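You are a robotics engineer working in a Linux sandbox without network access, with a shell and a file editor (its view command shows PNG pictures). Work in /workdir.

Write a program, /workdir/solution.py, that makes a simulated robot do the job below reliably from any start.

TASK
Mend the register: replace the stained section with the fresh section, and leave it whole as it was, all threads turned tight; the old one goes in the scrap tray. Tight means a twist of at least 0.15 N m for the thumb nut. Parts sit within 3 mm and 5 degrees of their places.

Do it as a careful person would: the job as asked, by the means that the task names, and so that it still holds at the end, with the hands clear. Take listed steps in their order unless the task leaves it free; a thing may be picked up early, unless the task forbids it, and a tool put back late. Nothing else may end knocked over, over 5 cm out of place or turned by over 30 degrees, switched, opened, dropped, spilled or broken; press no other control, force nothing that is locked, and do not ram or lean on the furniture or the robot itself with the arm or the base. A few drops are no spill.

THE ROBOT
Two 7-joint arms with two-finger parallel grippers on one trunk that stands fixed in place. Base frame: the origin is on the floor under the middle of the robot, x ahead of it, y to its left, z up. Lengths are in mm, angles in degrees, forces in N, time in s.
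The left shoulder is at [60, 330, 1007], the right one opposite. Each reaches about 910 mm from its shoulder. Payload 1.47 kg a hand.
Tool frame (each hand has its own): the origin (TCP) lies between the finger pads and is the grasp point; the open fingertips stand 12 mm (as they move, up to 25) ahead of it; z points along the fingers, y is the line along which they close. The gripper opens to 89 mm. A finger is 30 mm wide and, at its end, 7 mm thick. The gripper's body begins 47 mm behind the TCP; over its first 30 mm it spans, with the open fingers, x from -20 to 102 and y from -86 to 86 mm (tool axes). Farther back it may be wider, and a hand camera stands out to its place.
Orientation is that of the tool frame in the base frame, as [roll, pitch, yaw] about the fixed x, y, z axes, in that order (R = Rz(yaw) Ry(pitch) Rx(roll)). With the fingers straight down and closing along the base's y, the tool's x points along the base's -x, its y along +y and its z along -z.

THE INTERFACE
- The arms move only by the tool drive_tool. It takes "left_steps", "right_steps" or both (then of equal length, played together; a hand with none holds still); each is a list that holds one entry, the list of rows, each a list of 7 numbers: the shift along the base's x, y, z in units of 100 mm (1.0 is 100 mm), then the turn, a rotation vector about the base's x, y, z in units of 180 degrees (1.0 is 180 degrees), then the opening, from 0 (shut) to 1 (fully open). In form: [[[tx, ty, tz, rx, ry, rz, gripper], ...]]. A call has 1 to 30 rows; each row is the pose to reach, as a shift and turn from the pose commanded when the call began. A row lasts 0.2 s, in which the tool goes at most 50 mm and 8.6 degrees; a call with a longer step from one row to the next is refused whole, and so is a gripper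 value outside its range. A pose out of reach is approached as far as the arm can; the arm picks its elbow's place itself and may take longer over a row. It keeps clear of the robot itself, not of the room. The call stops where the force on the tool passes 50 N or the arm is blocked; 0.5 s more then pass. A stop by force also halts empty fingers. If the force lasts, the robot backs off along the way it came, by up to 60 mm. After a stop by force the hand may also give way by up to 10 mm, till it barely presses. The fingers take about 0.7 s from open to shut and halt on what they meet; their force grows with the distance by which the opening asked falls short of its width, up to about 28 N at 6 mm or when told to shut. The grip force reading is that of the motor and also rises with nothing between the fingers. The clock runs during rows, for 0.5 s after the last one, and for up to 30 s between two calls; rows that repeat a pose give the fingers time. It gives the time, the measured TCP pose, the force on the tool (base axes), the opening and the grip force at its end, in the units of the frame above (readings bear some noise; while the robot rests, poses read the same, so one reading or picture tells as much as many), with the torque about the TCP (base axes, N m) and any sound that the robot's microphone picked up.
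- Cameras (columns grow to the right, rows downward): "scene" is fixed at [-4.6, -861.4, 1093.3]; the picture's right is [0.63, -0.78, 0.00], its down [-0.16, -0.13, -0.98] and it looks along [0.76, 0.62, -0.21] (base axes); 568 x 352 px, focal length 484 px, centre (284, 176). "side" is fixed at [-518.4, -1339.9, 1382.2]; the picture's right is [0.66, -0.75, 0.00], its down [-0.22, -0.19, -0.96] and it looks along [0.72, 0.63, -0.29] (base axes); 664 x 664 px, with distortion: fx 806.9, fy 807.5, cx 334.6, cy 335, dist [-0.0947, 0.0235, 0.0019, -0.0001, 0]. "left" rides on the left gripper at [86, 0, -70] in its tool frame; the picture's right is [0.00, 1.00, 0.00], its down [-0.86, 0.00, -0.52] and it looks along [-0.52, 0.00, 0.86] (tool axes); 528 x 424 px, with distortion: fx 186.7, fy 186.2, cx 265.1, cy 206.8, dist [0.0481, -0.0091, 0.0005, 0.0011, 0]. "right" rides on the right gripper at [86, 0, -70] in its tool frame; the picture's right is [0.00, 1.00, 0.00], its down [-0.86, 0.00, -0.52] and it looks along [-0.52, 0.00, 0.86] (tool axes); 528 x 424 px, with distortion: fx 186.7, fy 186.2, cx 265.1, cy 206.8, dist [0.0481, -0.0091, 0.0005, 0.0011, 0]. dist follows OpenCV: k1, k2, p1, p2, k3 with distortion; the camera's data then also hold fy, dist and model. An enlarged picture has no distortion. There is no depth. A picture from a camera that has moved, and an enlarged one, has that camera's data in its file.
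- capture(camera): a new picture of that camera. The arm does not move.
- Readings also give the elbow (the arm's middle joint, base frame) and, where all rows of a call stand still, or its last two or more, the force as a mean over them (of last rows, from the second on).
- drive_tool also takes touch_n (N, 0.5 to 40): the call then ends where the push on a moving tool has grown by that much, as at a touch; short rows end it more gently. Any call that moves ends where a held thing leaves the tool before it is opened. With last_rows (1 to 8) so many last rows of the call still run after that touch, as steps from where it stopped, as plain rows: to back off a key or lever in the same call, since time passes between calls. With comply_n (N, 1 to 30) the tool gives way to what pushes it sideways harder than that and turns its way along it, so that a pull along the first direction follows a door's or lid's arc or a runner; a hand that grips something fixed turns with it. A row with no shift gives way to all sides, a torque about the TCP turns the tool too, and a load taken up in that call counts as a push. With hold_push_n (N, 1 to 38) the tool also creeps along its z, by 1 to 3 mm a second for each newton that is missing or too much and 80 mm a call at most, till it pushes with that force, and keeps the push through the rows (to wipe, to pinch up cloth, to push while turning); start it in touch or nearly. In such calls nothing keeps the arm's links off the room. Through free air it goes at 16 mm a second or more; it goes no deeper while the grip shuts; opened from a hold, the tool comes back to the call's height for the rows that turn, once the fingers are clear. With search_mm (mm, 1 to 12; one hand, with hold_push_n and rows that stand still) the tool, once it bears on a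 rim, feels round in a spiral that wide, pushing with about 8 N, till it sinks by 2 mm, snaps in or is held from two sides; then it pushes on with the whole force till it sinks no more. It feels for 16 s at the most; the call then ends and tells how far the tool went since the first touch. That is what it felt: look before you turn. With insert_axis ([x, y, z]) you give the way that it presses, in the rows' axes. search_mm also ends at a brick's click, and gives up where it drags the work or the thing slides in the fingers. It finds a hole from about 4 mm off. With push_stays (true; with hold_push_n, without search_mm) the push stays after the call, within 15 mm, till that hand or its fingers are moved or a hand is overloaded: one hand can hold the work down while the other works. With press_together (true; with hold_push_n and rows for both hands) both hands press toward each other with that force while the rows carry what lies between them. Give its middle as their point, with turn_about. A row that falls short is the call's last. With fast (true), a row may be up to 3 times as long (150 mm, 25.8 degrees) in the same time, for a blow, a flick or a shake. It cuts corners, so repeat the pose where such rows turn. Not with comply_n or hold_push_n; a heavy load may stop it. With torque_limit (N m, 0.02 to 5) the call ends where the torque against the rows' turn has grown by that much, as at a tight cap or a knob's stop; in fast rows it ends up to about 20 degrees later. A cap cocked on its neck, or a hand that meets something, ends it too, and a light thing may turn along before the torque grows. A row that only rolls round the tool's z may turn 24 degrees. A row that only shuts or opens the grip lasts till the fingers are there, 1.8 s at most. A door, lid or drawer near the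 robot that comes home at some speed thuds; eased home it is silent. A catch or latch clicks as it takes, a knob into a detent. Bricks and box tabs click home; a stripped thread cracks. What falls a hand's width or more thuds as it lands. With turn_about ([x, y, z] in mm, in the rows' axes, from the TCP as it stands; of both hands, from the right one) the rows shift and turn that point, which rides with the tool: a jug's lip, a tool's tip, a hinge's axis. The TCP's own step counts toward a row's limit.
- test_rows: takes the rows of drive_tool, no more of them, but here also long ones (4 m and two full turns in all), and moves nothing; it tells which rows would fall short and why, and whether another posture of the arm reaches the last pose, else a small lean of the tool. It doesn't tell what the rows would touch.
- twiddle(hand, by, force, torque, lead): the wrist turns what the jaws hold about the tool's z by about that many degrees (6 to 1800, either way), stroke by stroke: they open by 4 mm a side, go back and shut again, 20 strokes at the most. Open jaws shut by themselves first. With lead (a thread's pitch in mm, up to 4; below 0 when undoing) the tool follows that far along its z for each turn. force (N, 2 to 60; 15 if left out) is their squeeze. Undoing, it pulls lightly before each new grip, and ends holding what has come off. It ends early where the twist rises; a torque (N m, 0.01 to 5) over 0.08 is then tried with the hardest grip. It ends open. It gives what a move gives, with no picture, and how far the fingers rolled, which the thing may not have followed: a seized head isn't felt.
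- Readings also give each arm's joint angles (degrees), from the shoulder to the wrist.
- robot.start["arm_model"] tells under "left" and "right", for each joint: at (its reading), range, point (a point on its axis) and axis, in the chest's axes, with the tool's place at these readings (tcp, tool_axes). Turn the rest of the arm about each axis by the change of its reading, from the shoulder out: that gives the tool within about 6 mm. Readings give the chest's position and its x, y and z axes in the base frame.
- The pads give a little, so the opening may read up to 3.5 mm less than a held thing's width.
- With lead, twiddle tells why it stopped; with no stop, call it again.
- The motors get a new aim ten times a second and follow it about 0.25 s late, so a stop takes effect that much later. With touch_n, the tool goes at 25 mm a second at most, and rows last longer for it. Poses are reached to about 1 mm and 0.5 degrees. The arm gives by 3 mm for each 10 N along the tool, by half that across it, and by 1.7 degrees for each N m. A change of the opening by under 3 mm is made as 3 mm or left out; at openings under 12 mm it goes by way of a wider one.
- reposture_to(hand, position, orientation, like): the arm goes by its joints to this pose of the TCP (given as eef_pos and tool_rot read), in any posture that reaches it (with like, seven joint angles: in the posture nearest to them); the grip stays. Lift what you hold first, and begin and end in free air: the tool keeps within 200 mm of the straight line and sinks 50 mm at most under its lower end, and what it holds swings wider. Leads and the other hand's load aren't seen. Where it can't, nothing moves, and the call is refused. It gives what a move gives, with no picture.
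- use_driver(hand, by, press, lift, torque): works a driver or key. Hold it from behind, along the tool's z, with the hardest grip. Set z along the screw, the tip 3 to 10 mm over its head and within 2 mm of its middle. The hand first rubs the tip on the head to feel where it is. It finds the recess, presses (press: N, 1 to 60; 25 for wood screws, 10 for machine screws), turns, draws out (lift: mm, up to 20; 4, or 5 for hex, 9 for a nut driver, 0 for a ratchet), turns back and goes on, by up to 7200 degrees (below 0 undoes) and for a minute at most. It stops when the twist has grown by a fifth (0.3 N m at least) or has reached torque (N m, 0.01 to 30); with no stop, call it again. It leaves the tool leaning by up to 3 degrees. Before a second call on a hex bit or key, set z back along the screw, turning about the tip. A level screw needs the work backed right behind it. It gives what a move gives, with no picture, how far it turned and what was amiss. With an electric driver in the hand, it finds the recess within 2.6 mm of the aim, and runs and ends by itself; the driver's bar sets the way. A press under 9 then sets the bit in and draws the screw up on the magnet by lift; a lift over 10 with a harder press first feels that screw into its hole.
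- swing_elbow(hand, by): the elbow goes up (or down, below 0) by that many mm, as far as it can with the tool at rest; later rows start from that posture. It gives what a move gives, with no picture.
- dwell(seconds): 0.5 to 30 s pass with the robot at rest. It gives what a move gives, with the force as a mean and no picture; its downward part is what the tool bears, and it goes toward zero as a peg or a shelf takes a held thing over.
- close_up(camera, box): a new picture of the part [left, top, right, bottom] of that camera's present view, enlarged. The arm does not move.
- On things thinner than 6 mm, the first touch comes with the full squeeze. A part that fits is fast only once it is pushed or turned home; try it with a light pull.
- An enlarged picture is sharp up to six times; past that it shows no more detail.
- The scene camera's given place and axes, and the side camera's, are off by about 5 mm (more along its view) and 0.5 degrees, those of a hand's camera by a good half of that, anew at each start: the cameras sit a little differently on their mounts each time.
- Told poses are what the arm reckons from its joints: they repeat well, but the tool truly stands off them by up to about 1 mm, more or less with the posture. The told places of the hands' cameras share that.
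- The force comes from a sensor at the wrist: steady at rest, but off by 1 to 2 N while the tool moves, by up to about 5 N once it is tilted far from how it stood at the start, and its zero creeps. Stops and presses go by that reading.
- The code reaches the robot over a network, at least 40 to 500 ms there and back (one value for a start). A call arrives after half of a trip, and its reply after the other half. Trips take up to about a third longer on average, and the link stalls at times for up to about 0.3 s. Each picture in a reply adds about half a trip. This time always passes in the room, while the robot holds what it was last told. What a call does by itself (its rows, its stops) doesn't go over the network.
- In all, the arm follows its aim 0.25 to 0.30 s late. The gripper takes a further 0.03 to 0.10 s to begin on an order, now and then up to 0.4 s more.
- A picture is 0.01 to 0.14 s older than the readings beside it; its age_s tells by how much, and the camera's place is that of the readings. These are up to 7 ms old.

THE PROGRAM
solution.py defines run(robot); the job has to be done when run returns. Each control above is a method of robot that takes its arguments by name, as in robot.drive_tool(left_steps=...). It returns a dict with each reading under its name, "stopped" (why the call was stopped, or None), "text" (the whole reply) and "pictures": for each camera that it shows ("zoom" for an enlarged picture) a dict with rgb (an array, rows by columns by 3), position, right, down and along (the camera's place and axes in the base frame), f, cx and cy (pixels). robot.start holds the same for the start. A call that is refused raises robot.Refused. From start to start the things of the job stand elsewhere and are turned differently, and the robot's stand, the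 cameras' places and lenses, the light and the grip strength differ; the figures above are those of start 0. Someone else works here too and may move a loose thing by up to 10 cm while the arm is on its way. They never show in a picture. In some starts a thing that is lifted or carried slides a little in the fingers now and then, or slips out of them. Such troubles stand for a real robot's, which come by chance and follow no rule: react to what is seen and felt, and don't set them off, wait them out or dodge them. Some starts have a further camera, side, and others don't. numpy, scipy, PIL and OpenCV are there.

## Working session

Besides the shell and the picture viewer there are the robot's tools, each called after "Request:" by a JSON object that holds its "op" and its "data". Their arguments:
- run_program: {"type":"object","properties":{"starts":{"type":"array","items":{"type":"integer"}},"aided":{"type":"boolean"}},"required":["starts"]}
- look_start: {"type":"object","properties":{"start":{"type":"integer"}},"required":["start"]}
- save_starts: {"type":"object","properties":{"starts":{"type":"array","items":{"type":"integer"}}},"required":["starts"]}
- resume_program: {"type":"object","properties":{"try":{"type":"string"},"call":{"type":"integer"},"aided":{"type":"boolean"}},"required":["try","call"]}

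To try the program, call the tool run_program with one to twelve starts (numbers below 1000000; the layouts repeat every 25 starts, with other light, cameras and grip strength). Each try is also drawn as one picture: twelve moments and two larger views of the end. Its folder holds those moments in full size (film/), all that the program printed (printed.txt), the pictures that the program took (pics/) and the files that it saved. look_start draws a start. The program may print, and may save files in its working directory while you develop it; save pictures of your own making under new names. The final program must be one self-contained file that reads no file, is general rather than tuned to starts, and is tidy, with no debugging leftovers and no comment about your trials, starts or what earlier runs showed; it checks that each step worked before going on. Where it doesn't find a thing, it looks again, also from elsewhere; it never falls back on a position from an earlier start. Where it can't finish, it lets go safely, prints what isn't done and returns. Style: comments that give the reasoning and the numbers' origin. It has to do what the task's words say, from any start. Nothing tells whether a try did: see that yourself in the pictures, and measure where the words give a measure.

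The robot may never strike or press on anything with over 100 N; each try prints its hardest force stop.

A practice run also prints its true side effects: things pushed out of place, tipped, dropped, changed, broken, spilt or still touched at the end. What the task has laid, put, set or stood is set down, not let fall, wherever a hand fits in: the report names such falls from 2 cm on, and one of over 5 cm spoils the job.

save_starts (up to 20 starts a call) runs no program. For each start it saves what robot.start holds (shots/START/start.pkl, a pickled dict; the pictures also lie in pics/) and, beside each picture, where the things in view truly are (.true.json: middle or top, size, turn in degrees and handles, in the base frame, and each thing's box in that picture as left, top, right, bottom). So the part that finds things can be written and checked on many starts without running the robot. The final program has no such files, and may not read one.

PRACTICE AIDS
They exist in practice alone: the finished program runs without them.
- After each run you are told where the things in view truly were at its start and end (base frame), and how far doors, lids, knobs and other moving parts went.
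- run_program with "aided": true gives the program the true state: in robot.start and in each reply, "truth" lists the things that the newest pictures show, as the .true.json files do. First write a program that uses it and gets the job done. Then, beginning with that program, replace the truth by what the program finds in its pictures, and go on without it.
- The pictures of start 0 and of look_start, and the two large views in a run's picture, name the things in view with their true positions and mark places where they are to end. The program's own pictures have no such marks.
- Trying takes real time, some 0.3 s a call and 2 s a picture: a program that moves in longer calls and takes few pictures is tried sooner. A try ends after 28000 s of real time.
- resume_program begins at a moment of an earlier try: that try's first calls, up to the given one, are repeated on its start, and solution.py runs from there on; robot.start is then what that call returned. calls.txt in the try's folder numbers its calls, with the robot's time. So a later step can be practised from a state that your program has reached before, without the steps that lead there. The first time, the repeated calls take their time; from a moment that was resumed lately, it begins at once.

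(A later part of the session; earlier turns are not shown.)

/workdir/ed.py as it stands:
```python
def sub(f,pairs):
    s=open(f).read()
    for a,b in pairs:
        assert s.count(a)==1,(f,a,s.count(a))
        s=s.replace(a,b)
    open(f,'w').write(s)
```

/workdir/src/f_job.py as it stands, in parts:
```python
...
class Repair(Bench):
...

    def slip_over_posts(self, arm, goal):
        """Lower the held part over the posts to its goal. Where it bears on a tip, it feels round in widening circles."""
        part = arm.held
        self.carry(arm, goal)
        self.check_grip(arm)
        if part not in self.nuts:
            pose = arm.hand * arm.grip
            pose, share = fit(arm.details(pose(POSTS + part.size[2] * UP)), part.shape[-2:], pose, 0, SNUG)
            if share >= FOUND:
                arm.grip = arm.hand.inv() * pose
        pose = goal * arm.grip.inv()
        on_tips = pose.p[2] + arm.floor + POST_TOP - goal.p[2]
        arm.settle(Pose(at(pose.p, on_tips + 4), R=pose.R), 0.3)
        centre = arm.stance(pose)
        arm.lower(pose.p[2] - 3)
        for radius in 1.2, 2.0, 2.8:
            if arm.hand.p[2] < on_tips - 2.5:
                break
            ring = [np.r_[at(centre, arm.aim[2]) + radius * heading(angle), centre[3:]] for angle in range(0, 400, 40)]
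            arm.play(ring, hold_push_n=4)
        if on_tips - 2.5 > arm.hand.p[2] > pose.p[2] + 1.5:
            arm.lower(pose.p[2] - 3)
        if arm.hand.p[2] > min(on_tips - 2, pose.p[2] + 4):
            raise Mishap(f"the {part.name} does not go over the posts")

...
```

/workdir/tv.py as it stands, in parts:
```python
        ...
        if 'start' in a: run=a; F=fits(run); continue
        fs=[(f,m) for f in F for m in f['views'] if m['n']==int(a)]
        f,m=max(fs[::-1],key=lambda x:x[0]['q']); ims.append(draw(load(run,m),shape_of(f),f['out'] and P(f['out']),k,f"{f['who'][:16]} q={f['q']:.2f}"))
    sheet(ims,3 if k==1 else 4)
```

```bash
cd /workdir && grep " X " runs/012_start0/log.txt | sed 's/^.* X //; s/  */ /g; s/\[ /[/g; s/ \]/]/g; s/-0\. /0 /g; s/0\. /0 /g; s/-0\.\]/0]/g'
```

```text
1 [0 0 0 0 0 0.] [0.4 0.4 1.3 0.11 -0.08 0.1] 
1 [0 0 0 0 0 0.] [0.1 0 0 0 0 0.] [0 0 0 0 0 0 0.]
1 [0 0 0 0 0 0.] [0 0 0 0 0 0.] [0 0 0 0 0 0 0.]
1 [0 0 0 0 0 0.] [-0.1 0 0 0 0 0.] [0 0 0 0 0 0 0.]
1 [0.3 0 0 0 0 0.] [0.1 0 0 0 0 0.] [0 0 0 0 0 0 0.]
1 [0.3 0 0 0 0 0.] [0 0 0 0 0 0.] [0 0 0 0 0 0 0.]
1 [0.3 0 0 0 0 0.] [0.7 0.6 -0.4 0 0 0.] [0.1 0.3 0 -0.5 0 0.2 0.]
1 [0.3 0 0 0 0 0.] [0.8 -0.7 0.2 0 0 0.] [-0.1 0 0 0 0.1 0 -0.1]
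1 [-0.3 0 0 0 0 0] [-0.1 0.1 -0.1 0 0 0.] [0 0 0 0 0 0 0.]
1 [-0.3 0 0 0 0 0] [-0.9 0.8 0 0 0 0.] [0.1 0 0 0 -0.1 0 0.1]
1 [-0.3 0 0 0 0 0] [-0.5 -0.8 0.2 0.01 -0.1 0.] [-0.1 -0.3 0 0.5 0.1 -0.2 0.]
1 [-0.3 0 0 0 0 0] [0 0.1 -0.2 -0.01 0.1 0] [0 0 0 0 0 0 0.]
1 [0.6 0 0 0 0 0.] [0 0 0 0 0 0.] [0 0 0 0 0 0 0.]
1 [-0.6 0 0 0 0 0] [0 -0.1 0 0 0 0.] [0 0 0 0 0 0 0.]
1 [0.6 0 0 0 0 0.] [0 0 0 0 0 0.] [0 0 0 0 0 0 0.]
1 [-0.6 0 0 0 0 0] [0 0 0 0 0 0.] [0 0 0 0 0 0 0.]
1 [0 0.3 0 0 0 0.] [0 0 0 0 0 0.] [0 0 0 0 0 0 0.]
1 [0 0.3 0 0 0 0.] [0 0 0 0 0 0.] [0 0 0 0 0 0 0.]
1 [0 0.3 0 0 0 0.] [-0.1 1.6 0.1 0 0 0.] [0.1 0.2 0 -0.4 -0.1 0.1 0.1]
1 [0 0.3 0 0 0 0.] [0.1 -0.2 0.1 0 0 0.] [0 0 0 0 0 0 0.]
1 [0 -0.3 0 0 0 0] [0 0.1 0 0 0 0.] [0 0 0 0 0 0 0.]
1 [0 -0.3 0 0 0 0] [0 -0.1 0 0 0 0.] [0 0 0 0 0 0 0.]
1 [0 -0.3 0 0 0 0] [-0.1 -1.7 0 0 0 0.] [-0.1 -0.2 0 0.4 0.1 -0.1 -0.1]
1 [0 -0.3 0 0 0 0] [0 0.1 -0.2 0 0 0.] [0 0 0 0 0 0 0.]
1 [0 0.6 0 0 0 0.] [0 0 0.1 0 0 0.] [0 0 0 0 0 0 0.]
1 [0 -0.6 0 0 0 0] [0 0 0 0 0 0.] [0 0 0 0 0 0 0.]
1 [0 0.6 0 0 0 0.] [0 0 0 0 0 0.] [0 0 0 0 0 0 0.]
1 [0 -0.6 0 0 0 0] [0 0 0 0 0 0.] [0 0 0 0 0 0 0.]
1 [0 0 0 0 0.15 0.] [0 0 0 0 0 0.] [0 0 0 0 0 0 0.]
1 [0 0 0 0 0.15 0.] [0.1 0 -0.1 0.37 0.26 0] [-0.3 0.1 0.2 -0.2 0.4 0.1 -0.3]
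1 [0 0 0 0 0.15 0.] [0 0 0.1 0 0 0.] [0 0 0 0 0 0 0.]
1 [0 0 0 0 0.15 0.] [0 0 0 0 0 0.] [0 0 0 0 0 0 0.]
1 [0 0 0 0 -0.15 0] [0 0 0 0 0 0.] [0 0 0 0 0 0 0.]
1 [0 0 0 0 -0.15 0] [0 0 0 0 0 0.] [0 0 0 0 0 0 0.]
1 [0 0 0 0 -0.15 0] [0 0 0 0 0 0.] [0 0 0 0 0 0 0.]
1 [0 0 0 0 -0.15 0] [0 0 0 0 0 0.] [0 0 0 0 0 0 0.]
1 [0 0 0 0 0.3 0.] [0 0 0 0 0 0.] [0 0 0 0 0 0 0.]
1 [0 0 0 0 -0.3 0] [0 -0.1 0 0 0 0.] [0 0 0 0 0 0 0.]
1 [0 0 0 0 0.3 0.] [0 0.1 0 0 0 0.] [0 0 0 0 0 0 0.]
1 [0 0 0 0 -0.3 0] [0 0 0 0 0 0.] [0 0 0 0 0 0 0.]
1 [0 0 0 0 0 0.15] [0 0 0 0 0 0.] [0 0 0 0 0 0 0.]
1 [0 0 0 0 0 0.15] [0 0 0 0 0 0.] [0 0 0 0 0 0 0.]
1 [0 0 0 0 0 0.15] [-0.1 0 0 -0.37 -0.26 0.5] [0.3 -0.1 -0.2 0.2 -0.5 -0.1 -0.2]
1 [0 0 0 0 0 0.15] [0 0 0 0 0 0.] [0 0 0 0 0 0 0.]
1 [0 0 0 0 0 -0.15] [0 0.1 0 0 0 0.] [0 0 0 0 0 0 0.]
1 [0 0 0 0 0 -0.15] [0 -0.1 0 0 0 0.] [0 0 0 0 0 0 0.]
1 [0 0 0 0 0 -0.15] [0 0.1 -0.1 0 0 -0.6] [0 0 -0.1 0 0.1 0 0.5]
1 [0 0 0 0 0 -0.15] [0 0 0.1 0 0 0.1] [0 0 0.1 0 0 0 0.]
1 [0 0 0 0 0 0.3] [0 -0.1 0 0 0 0.] [0 0 0 0 0 0 0.]
1 [0 0 0 0 0 -0.3] [0 0.1 0 0 0 0.] [0 0 0 0 0 0 0.]
1 [0 0 0 0 0 0.3] [0 0 0 0 0 0.] [0 0 0 0 0 0 0.]
1 [0 0 0 0 0 -0.3] [0 -0.1 0 0 0 0.] [0 0 0 0 0 0 0.]
8 [0.6 0 0 0 0 0.] [0 0.1 0 0 0 0.] [0 0 0 0 0 0 0.]
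8 [-0.6 0 0 0 0 0] [0 0 0 0 0 0.] [0 0 0 0 0 0 0.]
8 [0.6 0 0 0 0 0.] [0 -0.1 -0.1 0 0 0.] [0 0 0 0 0 0 0.]
8 [-0.6 0 0 0 0 0] [0 0.1 0.1 0 0 0.] [0 0 0 0 0 0 0.]
8 [0 0 0 0 0.3 0.] [0 -0.1 0 0.37 0.26 0] [-0.2 0.1 0.1 -0.2 0.4 0.1 -0.3]
8 [0 0 0 0 -0.3 0] [0 0 -0.1 0 0 0.] [0 0 0 0 0 0 0.]
8 [0 0 0 0 0.3 0.] [0 0 0.1 0 0 0.] [0 0 0 0 0 0 0.]
8 [0 0 0 0 -0.3 0] [0.1 0 -0.1 0 0 0.] [0 0 0 0 0 0 0.]
1 [0 0 -4. 0 0 0] [-0.1 0.3 -4.4 -0.01 0.1 0.] [0 0.3 0 0.3 0 -0.5 0.]
8 [0 0 0 0 0 0.] [0.2 0.1 0.4 0.01 -0.1 0] [0 -0.1 0 0 0 0 0.]
1 [0 0 -4. 0 0 0] [0 0 -3.3 0 0 0.] [0 0.2 0 0.3 0 -0.4 0.]
8 [0 0 0 0 0 0.] [-0.2 -0.1 -0.1 0 0 0.] [0 0 0 0 0 -0.1 0.]
1 [0 0 -4. 0 0 0] [0.2 0.3 -4.5 0 0 0.] [0 0.2 0 0.3 0 -0.5 0.]
8 [0 0 0 0 0 0.] [0 0 0.2 0 0 0.] [0 0 0 0 0 0 0.]
```

View /workdir/view/m.png

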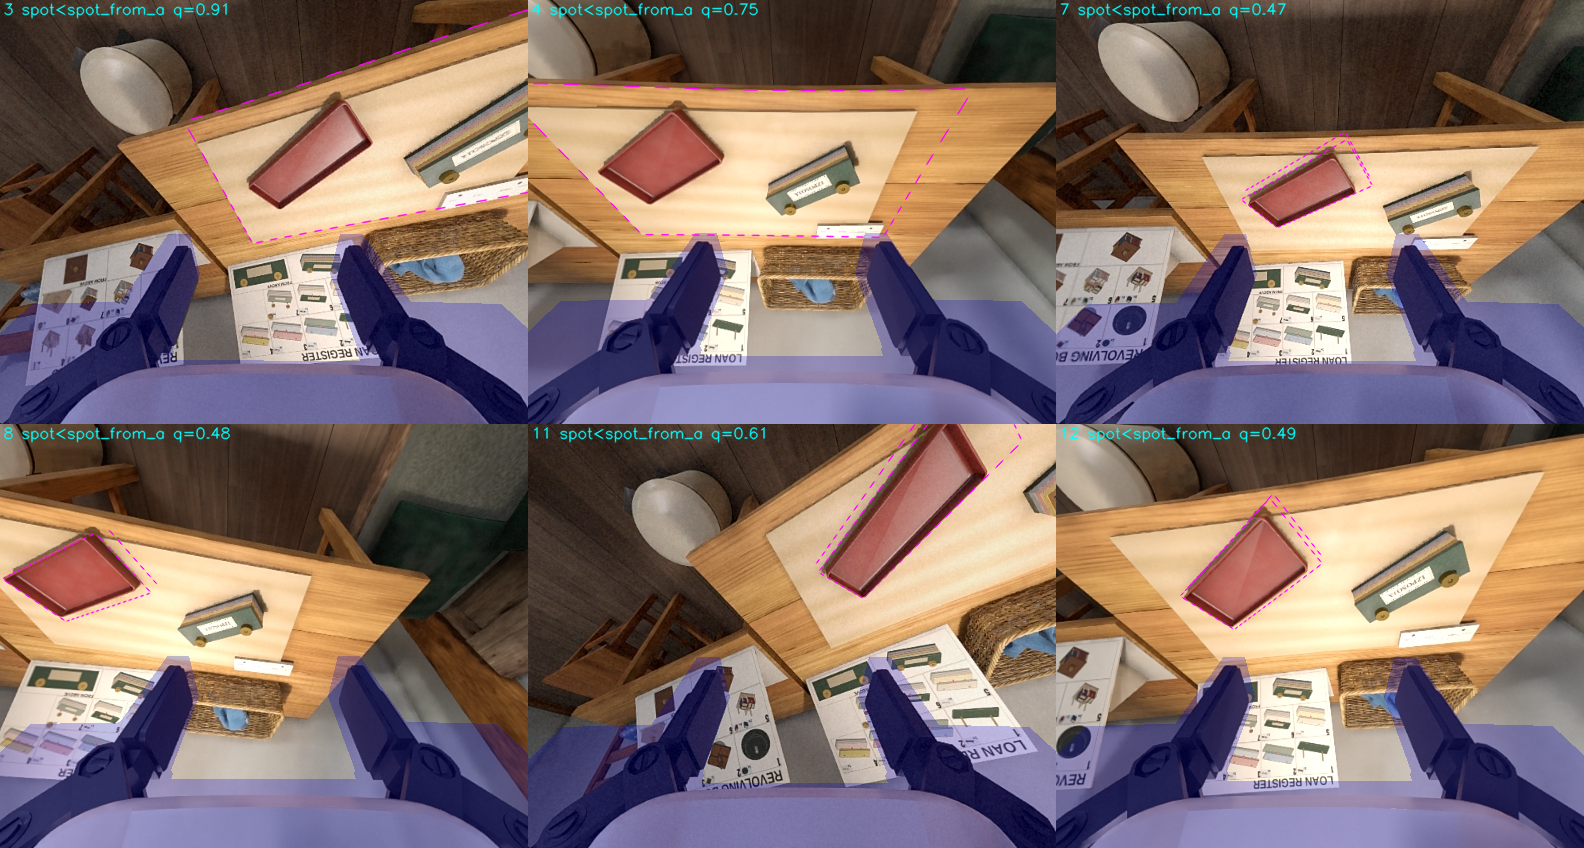

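```bash
cd /workdir && sed -i "s|s/approach<reach_for/ar/|s/approach<reach_for/ar/; s/slip_over_posts/sop/; s/<put_plate_on//; s/<put_nut_on//; s/stopped in row \\\\([0-9]*\\\\) ([a-z ]*): the/STOP\\\\1/; s/ J7 [-0-9.]*//; s/'touch_n': /t/; s/'hold_push_n': /push/|" lg && W=165 ./lg 011_start16 312 326 all | grep -v settle; echo; W=165 ./lg 011_start0 376 403 all | grep -v "settle\|regrip"
```

```text
[312 459] spot spot_near<look<sight_posts [312] (604.3 -0.6 754.8 y-87.3) q=0.72 0.2s
[314 459] fit measure_posts<sight_posts [313 314] (604.3 -0.6 754.8 y-87.3) -> (606.1 -0 754.8 y-89.4) q=0.81 
[315 461] r carry<sop 3 [606.5 1.3 854.6] [179.8 -0.3 -89.2] F [0.3 0.5 -0.6] T [-0.07 0.03 0.01] g 55.9 
[316 461] TRUTH register front board (606 1 834) -90 0
[316 461] fit check_grip<sop [316] (606 0 830.2 y-89.3 t0.4) -> (605.8 -0.2 830.1 y-89.3 t0.5) q=1.00 
[316 461] fit check_grip<sop [316] (605.8 -0.2 830.1 y-89.3 t0.5) -> (605.8 -0.2 830.1 y-89.3 t0.5) q=1.00 
[318 461] fit sop [317 318] (605.8 -0.2 830.1 y-89.3 t0.5) -> (605.9 -0.2 830.1 y-89.4 t0.5) q=1.00 
[323 466] r lower<sop 7 {'touch_n': 3.0} [607.7 1.7 841.3] [179.3 0.2 -89.2] F [0.6 0.5 0.0] T [-0.02 -0.01 -0.01] g 55.9 STOP3 force on the tool changed 
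[324 469] r sop 10 {'hold_push_n': 4} [607.5 1.7 841.4] [179.1 0.1 -88.7] F [-1.1 -0.3 4.7] T [0.18 -0.04 0.05] g 55.9 
[325 472] r sop 10 {'hold_push_n': 4} [608.6 1.7 842.1] [179.3 -0.3 -88.9] F [-2.8 -1.1 5.7] T [0.27 -0.03 0.13] g 55.9 
[326 474] r sop 10 {'hold_push_n': 4} [608.9 1.2 842.6] [179.2 -0.6 -89.3] F [-2.2 -0.6 4.9] T [0.2 0 0.11] g 55.9 
[326 474] MISHAP the cover does not go over the posts

[376 597] TRUTH thumb nut (586 56 827) 68 1
[376 597] TRUTH thumb nut (643 -139 752) 176 0
[376 597] fit look<sight_posts<start_nut [376] (630 1 746.6 y-88.6) -> (629.9 -1.2 746.6 y-88.2) q=0.90 
[376 597] fit look<sight_posts<start_nut [376] (629.9 -1.2 746.6 y91.8) -> (630.6 -1.2 746.6 y91.5) q=0.61 
[377 597] TRUTH thumb nut (586 56 827) 69 1
[377 597] fit measure_posts<sight_posts<start_nut [377] (629.9 -1.2 746.6 y-88.2) -> (630.1 -0.7 746.6 y-88.2) q=1.00 
[378 600] l carry<sop<start_nut 7 [643.3 54.7 851.6] [179.6 -0.1 121.6] F [0.3 -0.5 -0.7] T [0.08 0.06 0.01] g 22.4 
[379 600] TRUTH thumb nut (644 56 828) -171 1
[379 600] fit check_grip<sop<start_nut [379] (644.5 54.3 822.2 y-60.1 t0.2) -> (643.8 54.9 822.2 y-60.8 t0.2) q=1.00 
[379 600] fit check_grip<sop<start_nut [379] (643.8 54.9 822.2 y-60.8 t0.2) -> (643.8 54.9 822.2 y-61.4 t0.2) q=1.00 
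[384 606] l lower<sop<start_nut 3 {'touch_n': 3.0} [643.2 54.3 835.2] [179.4 -0.2 122.9] F [0.2 -0.2 -4.2] T [0.14 0.06 -0.01] g 22 STOP3 force on the tool changed 
[385 609] l turn_nut<start_nut 12 [643.9 54.4 834.0] [179.9 0.9 -146.9] F [0.6 0.6 -2.8] T [-0.01 -0.02 0.03] g 22 
[387 617] l turn_nut 12 {'torque_limit': 0.08} [646.2 55.3 833.5] [-179.8 0.8 -147.1] F [3.1 0.7 2.2] T [0.03 0.15 0.03] g 22.4 
[389 626] l turn_nut 12 {'torque_limit': 0.08} [644.6 54.2 831.8] [180 0.5 -147.1] F [0.8 0.2 1.6] T [-0.09 0.09 -0.02] g 22.4 
[391 634] l turn_nut 12 {'torque_limit': 0.08} [645.6 54.6 831.8] [-179.9 0.6 -146.7] F [1.9 1.4 2.3] T [0.02 0.03 0.0] g 22.4 
[393 642] l turn_nut 12 {'torque_limit': 0.08} [645.3 54.5 830.7] [-179.9 0.7 -147.2] F [1.5 0.1 2.0] T [0.07 0.1 -0.01] g 22 
[395 651] l turn_nut 12 {'torque_limit': 0.08} [645.1 54.3 829.8] [-179.8 0.6 -146.9] F [0.9 -0.1 2.1] T [0.11 0.12 -0.03] g 22 
[397 658] l turn_nut 12 {'torque_limit': 0.08} [644.4 53.9 829.2] [-179.8 0.6 -147.2] F [-1 -0.7 1.7] T [0.08 0.06 -0.02] g 22 
[399 666] l turn_nut 12 {'torque_limit': 0.08} [645 54.4 828.5] [-179.9 0.7 -147.2] F [2 -0.4 1.0] T [0.15 0.01 0.03] g 22 
[401 672] l turn_nut 12 {'torque_limit': 0.08} [644.3 54.6 828.0] [-179.9 0.5 83.3] F [-0.3 0.5 -0.3] T [0.04 0.03 0.06] g 22 STOP4 torque grew by the amount 
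[402 676] MISHAP the thumb nut is not between the fingers
[403 678] l fingers<clear_hands 1 [644.6 53.9 827.0] [-179.9 0 -177.7] F [0.6 -0.7 -0.4] T [0.11 0.09 0.01] g 41.6 
```

```bash
cd /workdir && W=165 ./lg 011_start0 402 402 all; W=150 ./lg 011_start0 415 540 all | grep "regrip\|turn_nut\|press\|relax" | head -24;  W=150 ./lg 011_start21 343 346 all; W=150 ./lg 011_start21 386 452 all | grep "turn_nut\|press\|relax\|lower<feel" | grep -v "} .* g [0-9.]* $" ; python3 tv.py 011_start16 311 313 314 011_start0 238 239 240 011_start2 300 301 216 011_start9 208 210 212
```

```text
[402 676] l regrip 21 [644.5 55.5 827.0] [-179.8 0 -177.7] F [0.2 -0.3 -0.3] T [0.05 0.06 0.0] g 32.3 ['left hand out of reach approached as far as the arm can: row 
[402 676] MISHAP the thumb nut is not between the fingers
[425 703] l regrip 3 [645.4 54.9 826.0] [-179.9 -0.2 133.2] F [-0.5 0.9 -0.3] T [0.04 0.14 -0.03] g 22.9 
[426 707] l turn_nut 12 {'torque_limit': 0.08} [646.1 54.5 825.6] [-179.9 0.1 -135.9] F [0.7 -0.5 0.6] T [0.09 0.04 -0.07] g 22.4 STOP12 torque grew b
[427 711] l regrip 15 [645.6 54.7 827.4] [180 -0.1 134.5] F [0.6 -0.1 -0.1] T [0.01 0.12 0.09] g 22.4 
[428 713] l press<wrench_nut 3 {'hold_push_n': 12.0} [645.7 54.7 827.3] [180 0.1 134.5] F [-4.4 0.6 12.4] T [0.04 0.24 0.09] g 22.4 
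[429 722] l turn_nut<wrench_nut 30 {'torque_limit': 0.28} [645.8 53.8 822.9] [179.8 -0.1 0.0] F [-1.5 -1.7 6.5] T [-0.07 0.03 0.28] g 22.4 
[430 723] l relax<wrench_nut 1 [645.7 54 822.9] [179.6 -0.4 -0.1] F [2.1 -0.5 6.0] T [0.03 0.14 -0.01] g 22.4 
[431 724] l relax<wrench_nut 1 [645.7 53.9 823.0] [179.7 -0.3 -0.1] F [-0.8 0.1 4.0] T [0.06 0.12 -0.01] g 22.4 
[432 725] l relax<wrench_nut 1 [645.7 54 823.0] [179.6 -0.3 -0.1] F [2 -1.2 2.1] T [0.05 0.09 0.02] g 22.4 
[433 726] l relax<wrench_nut 1 [645.7 53.9 823.0] [179.7 -0.3 -0.1] F [0 -0.3 1.5] T [0.08 0.03 0.0] g 22.4 
[434 730] l regrip 8 [645.8 54.7 826.2] [-179.9 0 120.0] F [1.2 0 0.7] T [0.04 0.04 0.04] g 24 
[435 731] l turn_nut 12 {'torque_limit': 0.08} [645 54.3 825.9] [-179.8 0 118.0] F [-1.1 -1.1 0.1] T [0.04 0.06 0.02] g 23.1 STOP2 torque grew by the 
[436 733] l regrip 19 [645.7 55.2 827.2] [179.9 0.1 -177.8] F [0.4 -0.9 -0.3] T [0.15 0.1 0.0] g 33.2 ['left hand out of reach approached as far as th
[458 759] l regrip 8 [645 54.3 827.1] [179.9 -0.4 146.5] F [0.1 -0.4 0.0] T [0.06 0.03 0.06] g 24 
[459 760] l turn_nut 12 {'torque_limit': 0.08} [644.9 54.3 827.0] [179.8 -0.3 143.5] F [0 -0.4 -0.3] T [0.1 0.07 0.01] g 23.5 STOP2 torque grew by the
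[460 762] l regrip 19 [645.3 54.2 826.7] [179.9 0 -177.9] F [0.3 -0.2 -0.3] T [0.06 0.06 0.01] g 32.3 ['left hand out of reach approached as far as th
[495 813] r regrip 5 [613.8 -46.6 826.7] [179.7 0 148.3] F [-0.6 -0.1 -0.4] T [-0.01 -0.1 0.05] g 24 
[496 814] r turn_nut 12 {'torque_limit': 0.08} [614.3 -47.3 826.7] [179.7 0 141.8] F [0.2 -0.8 0.1] T [-0.06 -0.09 0.0] g 23.5 STOP2 torque grew by th
[497 818] r regrip 19 [613.9 -46.8 827.6] [-180 0 -122.0] F [-0.6 0.7 0.3] T [-0.09 -0.06 0.01] g 32.8 ['right hand out of reach approached as far as 
[514 841] r regrip 5 [614.5 -46.9 826.5] [179.7 -0.1 149.1] F [0.2 0.1 0.6] T [0.07 -0.01 0.05] g 24 
[515 842] r turn_nut 12 {'torque_limit': 0.08} [614.6 -47.5 826.5] [179.8 -0.1 147.9] F [-0.1 -1.1 -0.2] T [-0.01 0.03 -0.02] g 23.5 STOP2 torque grew
[516 844] r regrip 19 [614.5 -46.1 827.2] [179.9 0.1 -122.1] F [-0.2 -0.1 0.0] T [0.04 -0.02 0.01] g 33.7 ['right hand out of reach approached as far 
[534 867] r regrip 3 [614.8 -47.4 826.3] [-179.9 0.2 127.8] F [-0.3 0.1 0.1] T [-0.02 -0.02 0.02] g 23.1 
[535 869] r turn_nut 12 {'torque_limit': 0.08} [614 -46.9 826.4] [-179.9 -0.5 127.9] F [-0.3 0 -0.2] T [-0.02 -0.03 0.11] g 22.4 STOP1 torque grew by 
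[536 873] r regrip 19 [614.7 -48.4 827.3] [-179.9 -0.2 -122.2] F [-0.4 0.2 -0.1] T [-0.03 -0.04 0.01] g 32.3 ['right hand out of reach approached as f
[343 498] l settle<reach_for<pick 4 [647.5 250 803.5] [179.9 -0.2 117.2] F [0.2 0.1 0.2] T [0 0.02 -0.02] g 35.6 
[344 499] l settle<reach_for<pick 1 [647.4 250.6 803.4] [-179.8 0.3 117.2] F [0 0.1 0.0] T [-0.02 -0.02 -0.02] g 35.6 
[345 501] l lower<reach_for<pick 6 {'touch_n': 3.0} [646.9 250.9 782.9] [-179.8 0.3 117.2] F [0.1 0 0.3] T [0 -0.01 -0.01] g 35.6 
[346 502] l fingers<pick<start_nut 1 [646.9 250.7 782.8] [-179.8 0.3 117.2] F [0.2 0 0.2] T [-0.01 0 -0.01] g 0 
[346 502] MISHAP the thumb nut is not between the fingers
[390 594] l turn_nut 12 {'torque_limit': 0.08} [593.5 165.7 834.8] [-179.9 0.1 -114.9] F [-0.1 0.1 -0.2] T [0 -0.02 -0.18] g 22 STOP12 torque grew by 
[393 602] l turn_nut<wrench_nut 30 {'torque_limit': 0.28} [594.9 163.4 832.8] [179.8 0.3 101.9] F [-0.5 0.7 0.8] T [-0.05 -0.04 -0.11] g 22.4 STOP6 to
[394 603] l relax<wrench_nut 1 [594.8 163.4 832.8] [179.8 0.3 102.0] F [-0.1 0.1 0.0] T [-0.02 -0.08 -0.09] g 22.4 
[402 611] l lower<feel_height<feel_nut 5 {'touch_n': 3.0} [594.8 163.5 842.6] [180 0.1 31.5] F [-0.3 0.1 0.7] T [0 -0.04 -0.01] g 12 STOP5 force on th
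[425 640] l turn_nut<start_nut 12 [599.6 55.6 840.2] [179.9 -0.3 -146.4] F [-1.4 1.4 5.2] T [-0.02 0.05 0.01] g 22.4 
[439 696] l turn_nut 12 {'torque_limit': 0.08} [599.5 55.5 833.2] [-179.9 0 -145.7] F [0.6 0.4 0.7] T [0 -0.03 -0.15] g 22 STOP12 torque grew by the a
[442 704] l turn_nut<wrench_nut 30 {'torque_limit': 0.28} [600.9 54.9 835.1] [179.7 0 108.0] F [-0.5 0.9 0.9] T [-0.04 -0.09 -0.01] g 22.4 STOP5 torqu
[443 705] l relax<wrench_nut 1 [600.9 54.9 835.1] [179.7 0 108.0] F [-0.4 0.6 0.3] T [-0.01 -0.06 -0.01] g 22.4 
[451 713] l lower<feel_height<feel_nut 5 {'touch_n': 3.0} [600.5 54.3 842.5] [-179.9 -0.2 31.7] F [-0.2 0.3 1.1] T [-0.02 -0.04 -0.02] g 11.6 STOP4 foTraceback (most recent call last):
  File "/workdir/tv.py", line 44, in <module>
    f,m=max(fs[::-1],key=lambda x:x[0]['q']); ims.append(draw(load(run,m),shape_of(f),f['out'] and P(f['out']),k,f"{f['who'][:16]} q={f['q']:.2f}"))
        ~~~^^^^^^^^^^^^^^^^^^^^^^^^^^^^^^^^^
ValueError: max() iterable argument is empty
```

View /workdir/view/m.png

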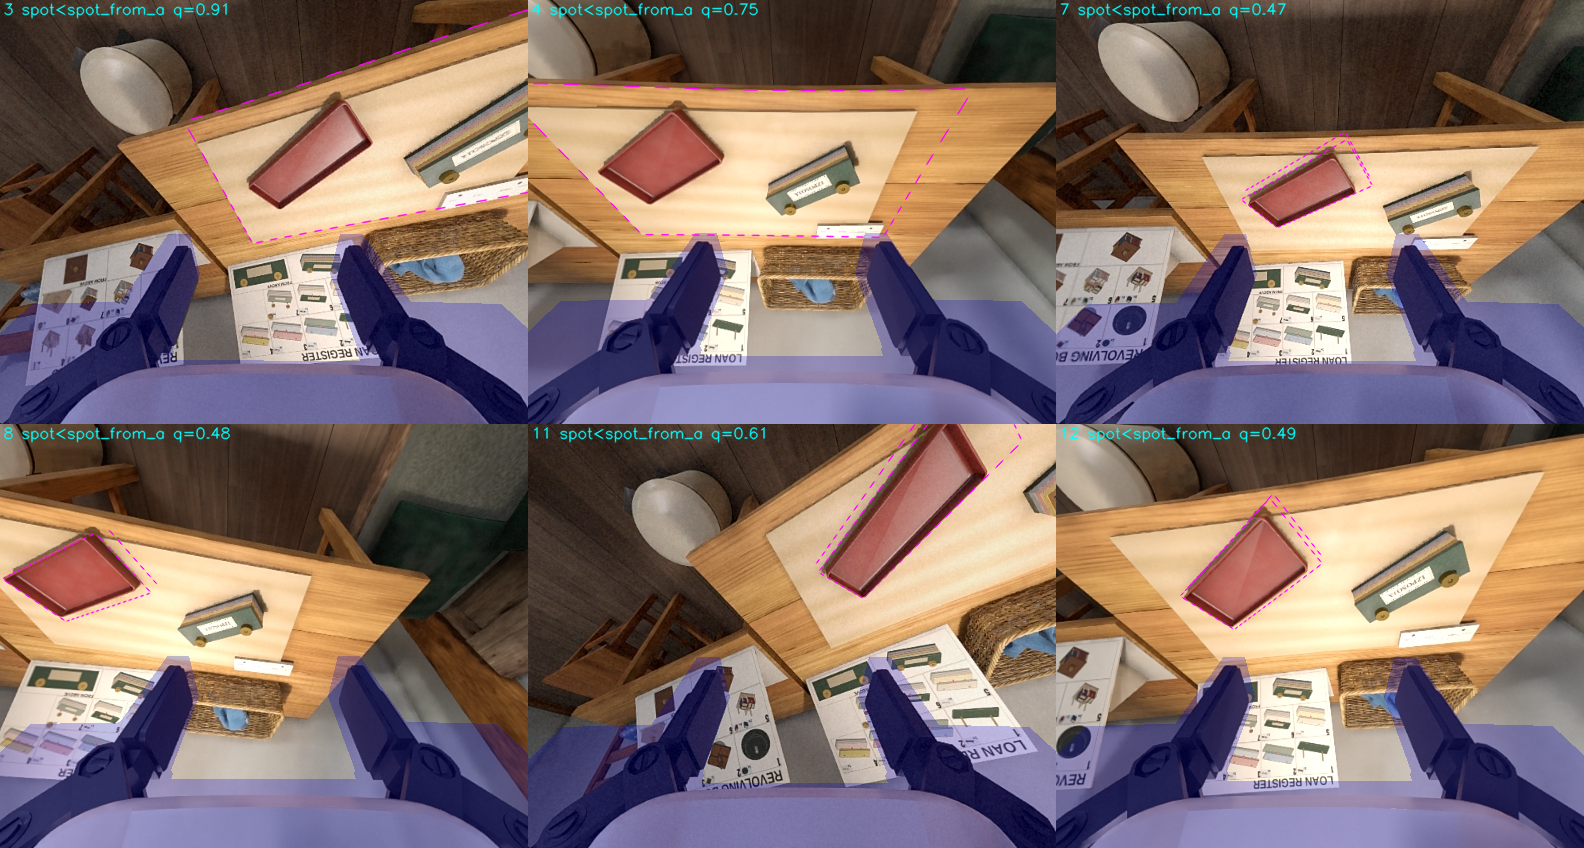

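```bash
cd /workdir && python3 - <<'E'
from ed import sub
sub('tv.py',[("        fs=[(f,m) for f in F for m in f['views'] if m['n']==int(a)]\n","        a=min((m['n'] for f in F for m in f['views']),key=lambda n:abs(n-int(a)-.1))\n        fs=[(f,m) for f in F for m in f['views'] if m['n']==int(a)]\n")])
E
./lg 011_start0 400 520 | grep "TRUTH register back\|TRUTH thumb nut (6[14]. [-5]" | cut -c1-70;  W=150 ./lg 011_start0 404 424 all | grep "lower<feel"; W=140 ./lg 011_start21 339 356 | grep -v "section\|board\|glance"; python3 tv.py 011_start16 311 313 314 011_start0 238 239 240 011_start2 300 301 217 011_start9 208 210 212
```

```text
[407 682] TRUTH register back board (644 -2 778) -75 0
[407 682] TRUTH thumb nut (645 55 804) 151 0
[407 682] TRUTH thumb nut (643 -139 752) 176 0
[440 737] TRUTH register back board (700 36 778) -2 0
[440 737] TRUTH thumb nut (646 54 804) 148 0
[464 767] TRUTH register back board (702 41 778) 3 0
[464 767] TRUTH thumb nut (646 54 804) 153 0
[473 780] TRUTH register back board (702 40 789) 3 0
[473 780] TRUTH thumb nut (646 53 815) 153 0
[473 780] TRUTH thumb nut (643 -139 752) 176 0
[475 783] TRUTH register back board (629 8 789) 90 1
[475 783] TRUTH thumb nut (612 -47 815) -120 1
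[480 789] TRUTH register back board (630 9 778) 90 0
[480 789] TRUTH thumb nut (614 -46 804) -120 0
[501 823] TRUTH thumb nut (615 -46 804) -119 0
[501 823] TRUTH thumb nut (643 -139 752) 176 0
[520 850] TRUTH register back board (622 10 778) 99 0
[520 850] TRUTH thumb nut (614 -47 804) -110 0
[417 693] l lower<feel_height<feel_nut 5 {'touch_n': 3.0} [645.1 54.5 834.0] [-180 -0.1 131.6] F [-0.2 -0.2 0.4] T [0.04 0.02 0.0] g 12.1 STOP4 force 
[339 492] fit measure_posts [338 339] (580.1 108.8 754.5 y-87.7) -> (580.5 109.1 754.5 y-87.4) q=0.61 
[339 492] STEP put_nut_on thumb nut
[342 495] fit look<ar<pick [342] (647.1 250.6 754.4 y-32.2) -> (647.2 250.6 754.5 y-32.9) q=1.00 
[342 495] fit look<ar<pick [342] (647.2 250.6 754.5 y147.1) -> (647.2 250.5 754.5 y146.5) q=1.00 
[346 502] MISHAP the thumb nut is not between the fingers
[350 506] TRUTH thumb nut (686 181 759) -166 0
[351 506] fit look<ar<pick [351] (647.2 250.6 754.4 y-32.9) -> (642.6 248.4 754.4 y-32.9) q=0.00 
[351 506] fit look<ar<pick [351] (642.6 248.4 754.4 y147.1) -> (642.6 248.4 754.4 y147.2) q=0.00 
[352 506] spot spot_near<look<ar [352] (688.1 180.7 754.5 y-0) q=0.96 0.1s
[355 509] fit look<ar<pick [355] (688.1 180.7 754.4 y-0) -> (687.4 181 754.5 y-0.6) q=1.00 
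[355 509] fit look<ar<pick [355] (687.4 181 754.5 y179.4) -> (687.5 181 754.5 y178.9) q=1.00 
```

View /workdir/view/m.png

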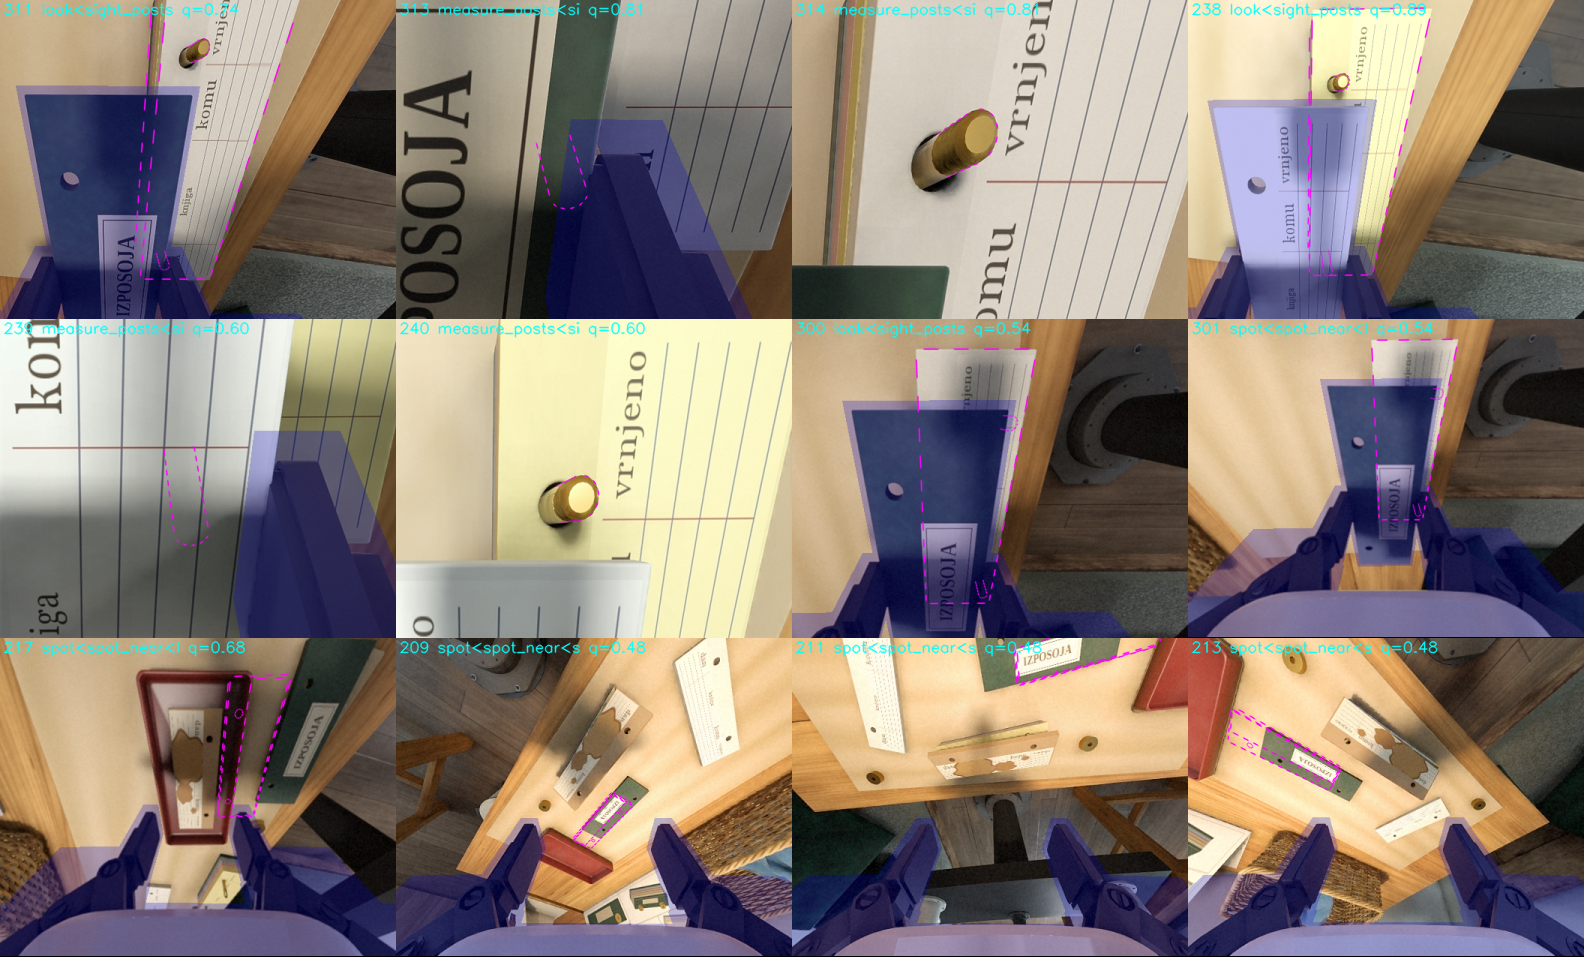

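```bash
cd /workdir && for r in 010_start9 011_start{9,5,16,21}; do echo $r; grep -B1 "MISHAP.*slipped" runs/$r/log.txt | grep -v "MISHAP\|^--" | sed 's/  */ /g; s/, / /g; s/ T \[[^]]*\]//; s/ J7 [-0-9.]*//; s/ (.* hand)//' | cut -c1-170; done; W=150 ./lg 011_start5 264 303 all | grep -v "travel\|glance\|TRUTH [tfs]" | awk 'NR<=13 || NR>=22' | head -26
```

```text
010_start9
[154 291] r lift<pick<take_cover_off 7 {'touch_n': 10} [597.1 -1.5 839.6] [180.0 0.1 92.7] F [-0.2 0.3 -0.3] g 0.0 stopped in row 7: the held thing left the tool; 
[304 473] l carry<set_down<park 5 [686.4 104.3 841.4] [179.3 -0.5 -88.1] F [0.1 0.9 0.0] g 12.2 stopped in row 5: the held thing left the tool; 
011_start9
[75 94] l settle<set_down<park 1 [702.4 147.4 779.1] [179.5 -10.1 -20.6] F [0.0 0.6 0.0] g 0.0 stopped in row 1: the held thing left the tool; 
[204 342] r lift<pick<scrap_stained 8 {'touch_n': 10} [600.6 -0.1 839.3] [179.8 -0.2 92.0] F [0.6 0.5 0.0] g 22.8 stopped in row 8: the held thing left the tool; 
011_start5
[266 422] l carry<set_down<park 8 [696.2 110.0 846.7] [-179.5 -0.2 132.4] F [-0.1 -1.0 0.3] g 0.0 stopped in row 8: the held thing left the tool; 
011_start16
[236 376] r carry<sight_posts<put_plate_on 1 [558.5 -226.9 799.6] [-179.8 0.1 54.6] F [0.1 0.1 -0.6] g 0.0 stopped in row 1: the held thing left the tool; 
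[262 407] r carry<sight_posts<put_plate_on 4 [573.7 -200.9 853.5] [179.5 -0.4 52.1] F [-0.2 0.0 -0.3] g 0.0 stopped in row 4: the held thing left the tool; 
[388 537] r carry<sight_posts<put_plate_on 6 [656.6 49.4 853.8] [179.9 -0.4 -87.0] F [0.0 0.8 -0.4] g 0.0 stopped in row 6: the held thing left the tool; 
011_start21
[239 386] l settle<set_down<shift_to 1 [679.1 95.1 852.5] [-179.3 -0.5 91.6] F [-0.2 0.2 -0.1] g 0.0 stopped in row 1: the held thing left the tool; 
[264 419] l lower<sop 3 {'touch_n': 3.0} [629.5 -19.7 822.0] [-179.4 -0.3 66.3] F [0.5 -0.1 0.9] T [-0.03 0.04 0.01] g 56.1 STOP3 force on the tool ch
[264 419] MISHAP the cover does not go over the posts
[265 420] l carry<set_down<park 2 [629 -19.4 847.1] [-179.5 -0.3 66.3] F [0.7 -0.1 -0.4] T [0.02 0.09 0.0] g 56.1 
[266 422] l carry<set_down<park 8 [696.2 110 846.7] [-179.5 -0.2 132.4] F [-0.1 -1 0.3] T [0.11 0 0.01] g 0 STOP8 held thing left the tool; 
[266 422] MISHAP the cover slipped out of the fingers
[267 423] l fingers<clear_hands 1 [696.4 110.4 846.5] [-179.6 -0.2 132.4] F [0.1 -0.1 0.2] T [0.01 0.01 0.0] g 8.1 
[268 424] l rise<clear_hands 1 [696.2 110.2 857.7] [-179.6 -0.2 132.4] F [0.5 -0.1 0.4] T [0.03 0.09 -0.01] g 8.1 
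[270 425] TRUTH register front board (695 80 758) -41 6
[274 431] spot spot_near<search<fetch [270 272 274] (695.9 78.8 747.4 y-41.1) q=0.63 1.1s
[274 431] spot spot_near<search<fetch [270 272 274] (694.7 78.9 753.5 y-41 t5.4) q=0.92 1.8s
[277 436] fit look<ar<pick [277] (694.7 78.9 753.5 y-41 t5.4) -> (694.5 79.1 753.5 y-40.9 t5.4) q=0.96 
[277 436] fit look<ar<pick [277] (694.5 79.1 753.5 y139.1 t5.4) -> (694.6 79.2 753.5 y139.1 t5.4) q=0.55 
[278 438] l settle<reach_for<pick 4 [696.2 77.4 805.0] [174.4 1.7 -41.5] F [-5.9 0.7 13.3] T [-0.36 0.37 -0.25] g 70.5 
[285 444] fit look<ar<pick [285] (688.3 73.3 754.3 y145 t5.4) -> (688.2 74 754.3 y145.7 t5.4) q=0.19 
[286 444] spot spot_near<look<ar [286] (706.6 102.8 753.5 y-28.4) q=0.82 0.2s
[289 447] fit look<ar<pick [289] (706.6 102.8 753.5 y-28.4) -> (706.5 102.8 753.5 y-28.2) q=0.89 
[289 447] fit look<ar<pick [289] (706.5 102.8 753.5 y151.8) -> (706.5 102.7 753.5 y151.8) q=0.50 
[290 450] l settle<reach_for<pick 4 [704.6 96.9 806.0] [179.1 -0.3 -28.7] F [-7.5 -2.9 14.5] T [-0.43 0.51 -0.11] g 71.1 
[291 451] l settle<reach_for<pick 1 [708.8 110.5 785.6] [-178.9 0.1 -27.5] F [0.9 2.5 2.0] T [-0.07 0.03 0.01] g 69.6 
[292 452] l settle<reach_for<pick 1 [706.4 102.1 795.6] [-179.8 -0.1 -28.0] F [1.2 1.4 1.0] T [-0.04 0.02 0.02] g 68.4 
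[293 453] l settle<reach_for<pick 1 [706.4 101.7 796.1] [-179.9 -0.1 -28.5] F [1.5 1.6 0.5] T [0.01 0.05 0.02] g 68.1 
[294 454] l lower<reach_for<pick 5 {'touch_n': 3.0} [706.5 101.6 793.8] [180 -0.1 -28.5] F [0.3 0.8 1.4] T [-0.03 0.04 0.01] g 68.1 STOP3 force on the
[294 454] MISHAP the fingers met something on their way to the cover
[295 455] l rise<clear_hands 4 [705.8 101.6 857.0] [-179.9 0 -28.5] F [0.1 0.2 -0.3] T [-0.02 0.02 0.01] g 68.1 
[297 458] TRUTH register back board (641 -13 778) -115 0
[297 458] TRUTH register front board (707 104 757) -27 5
```

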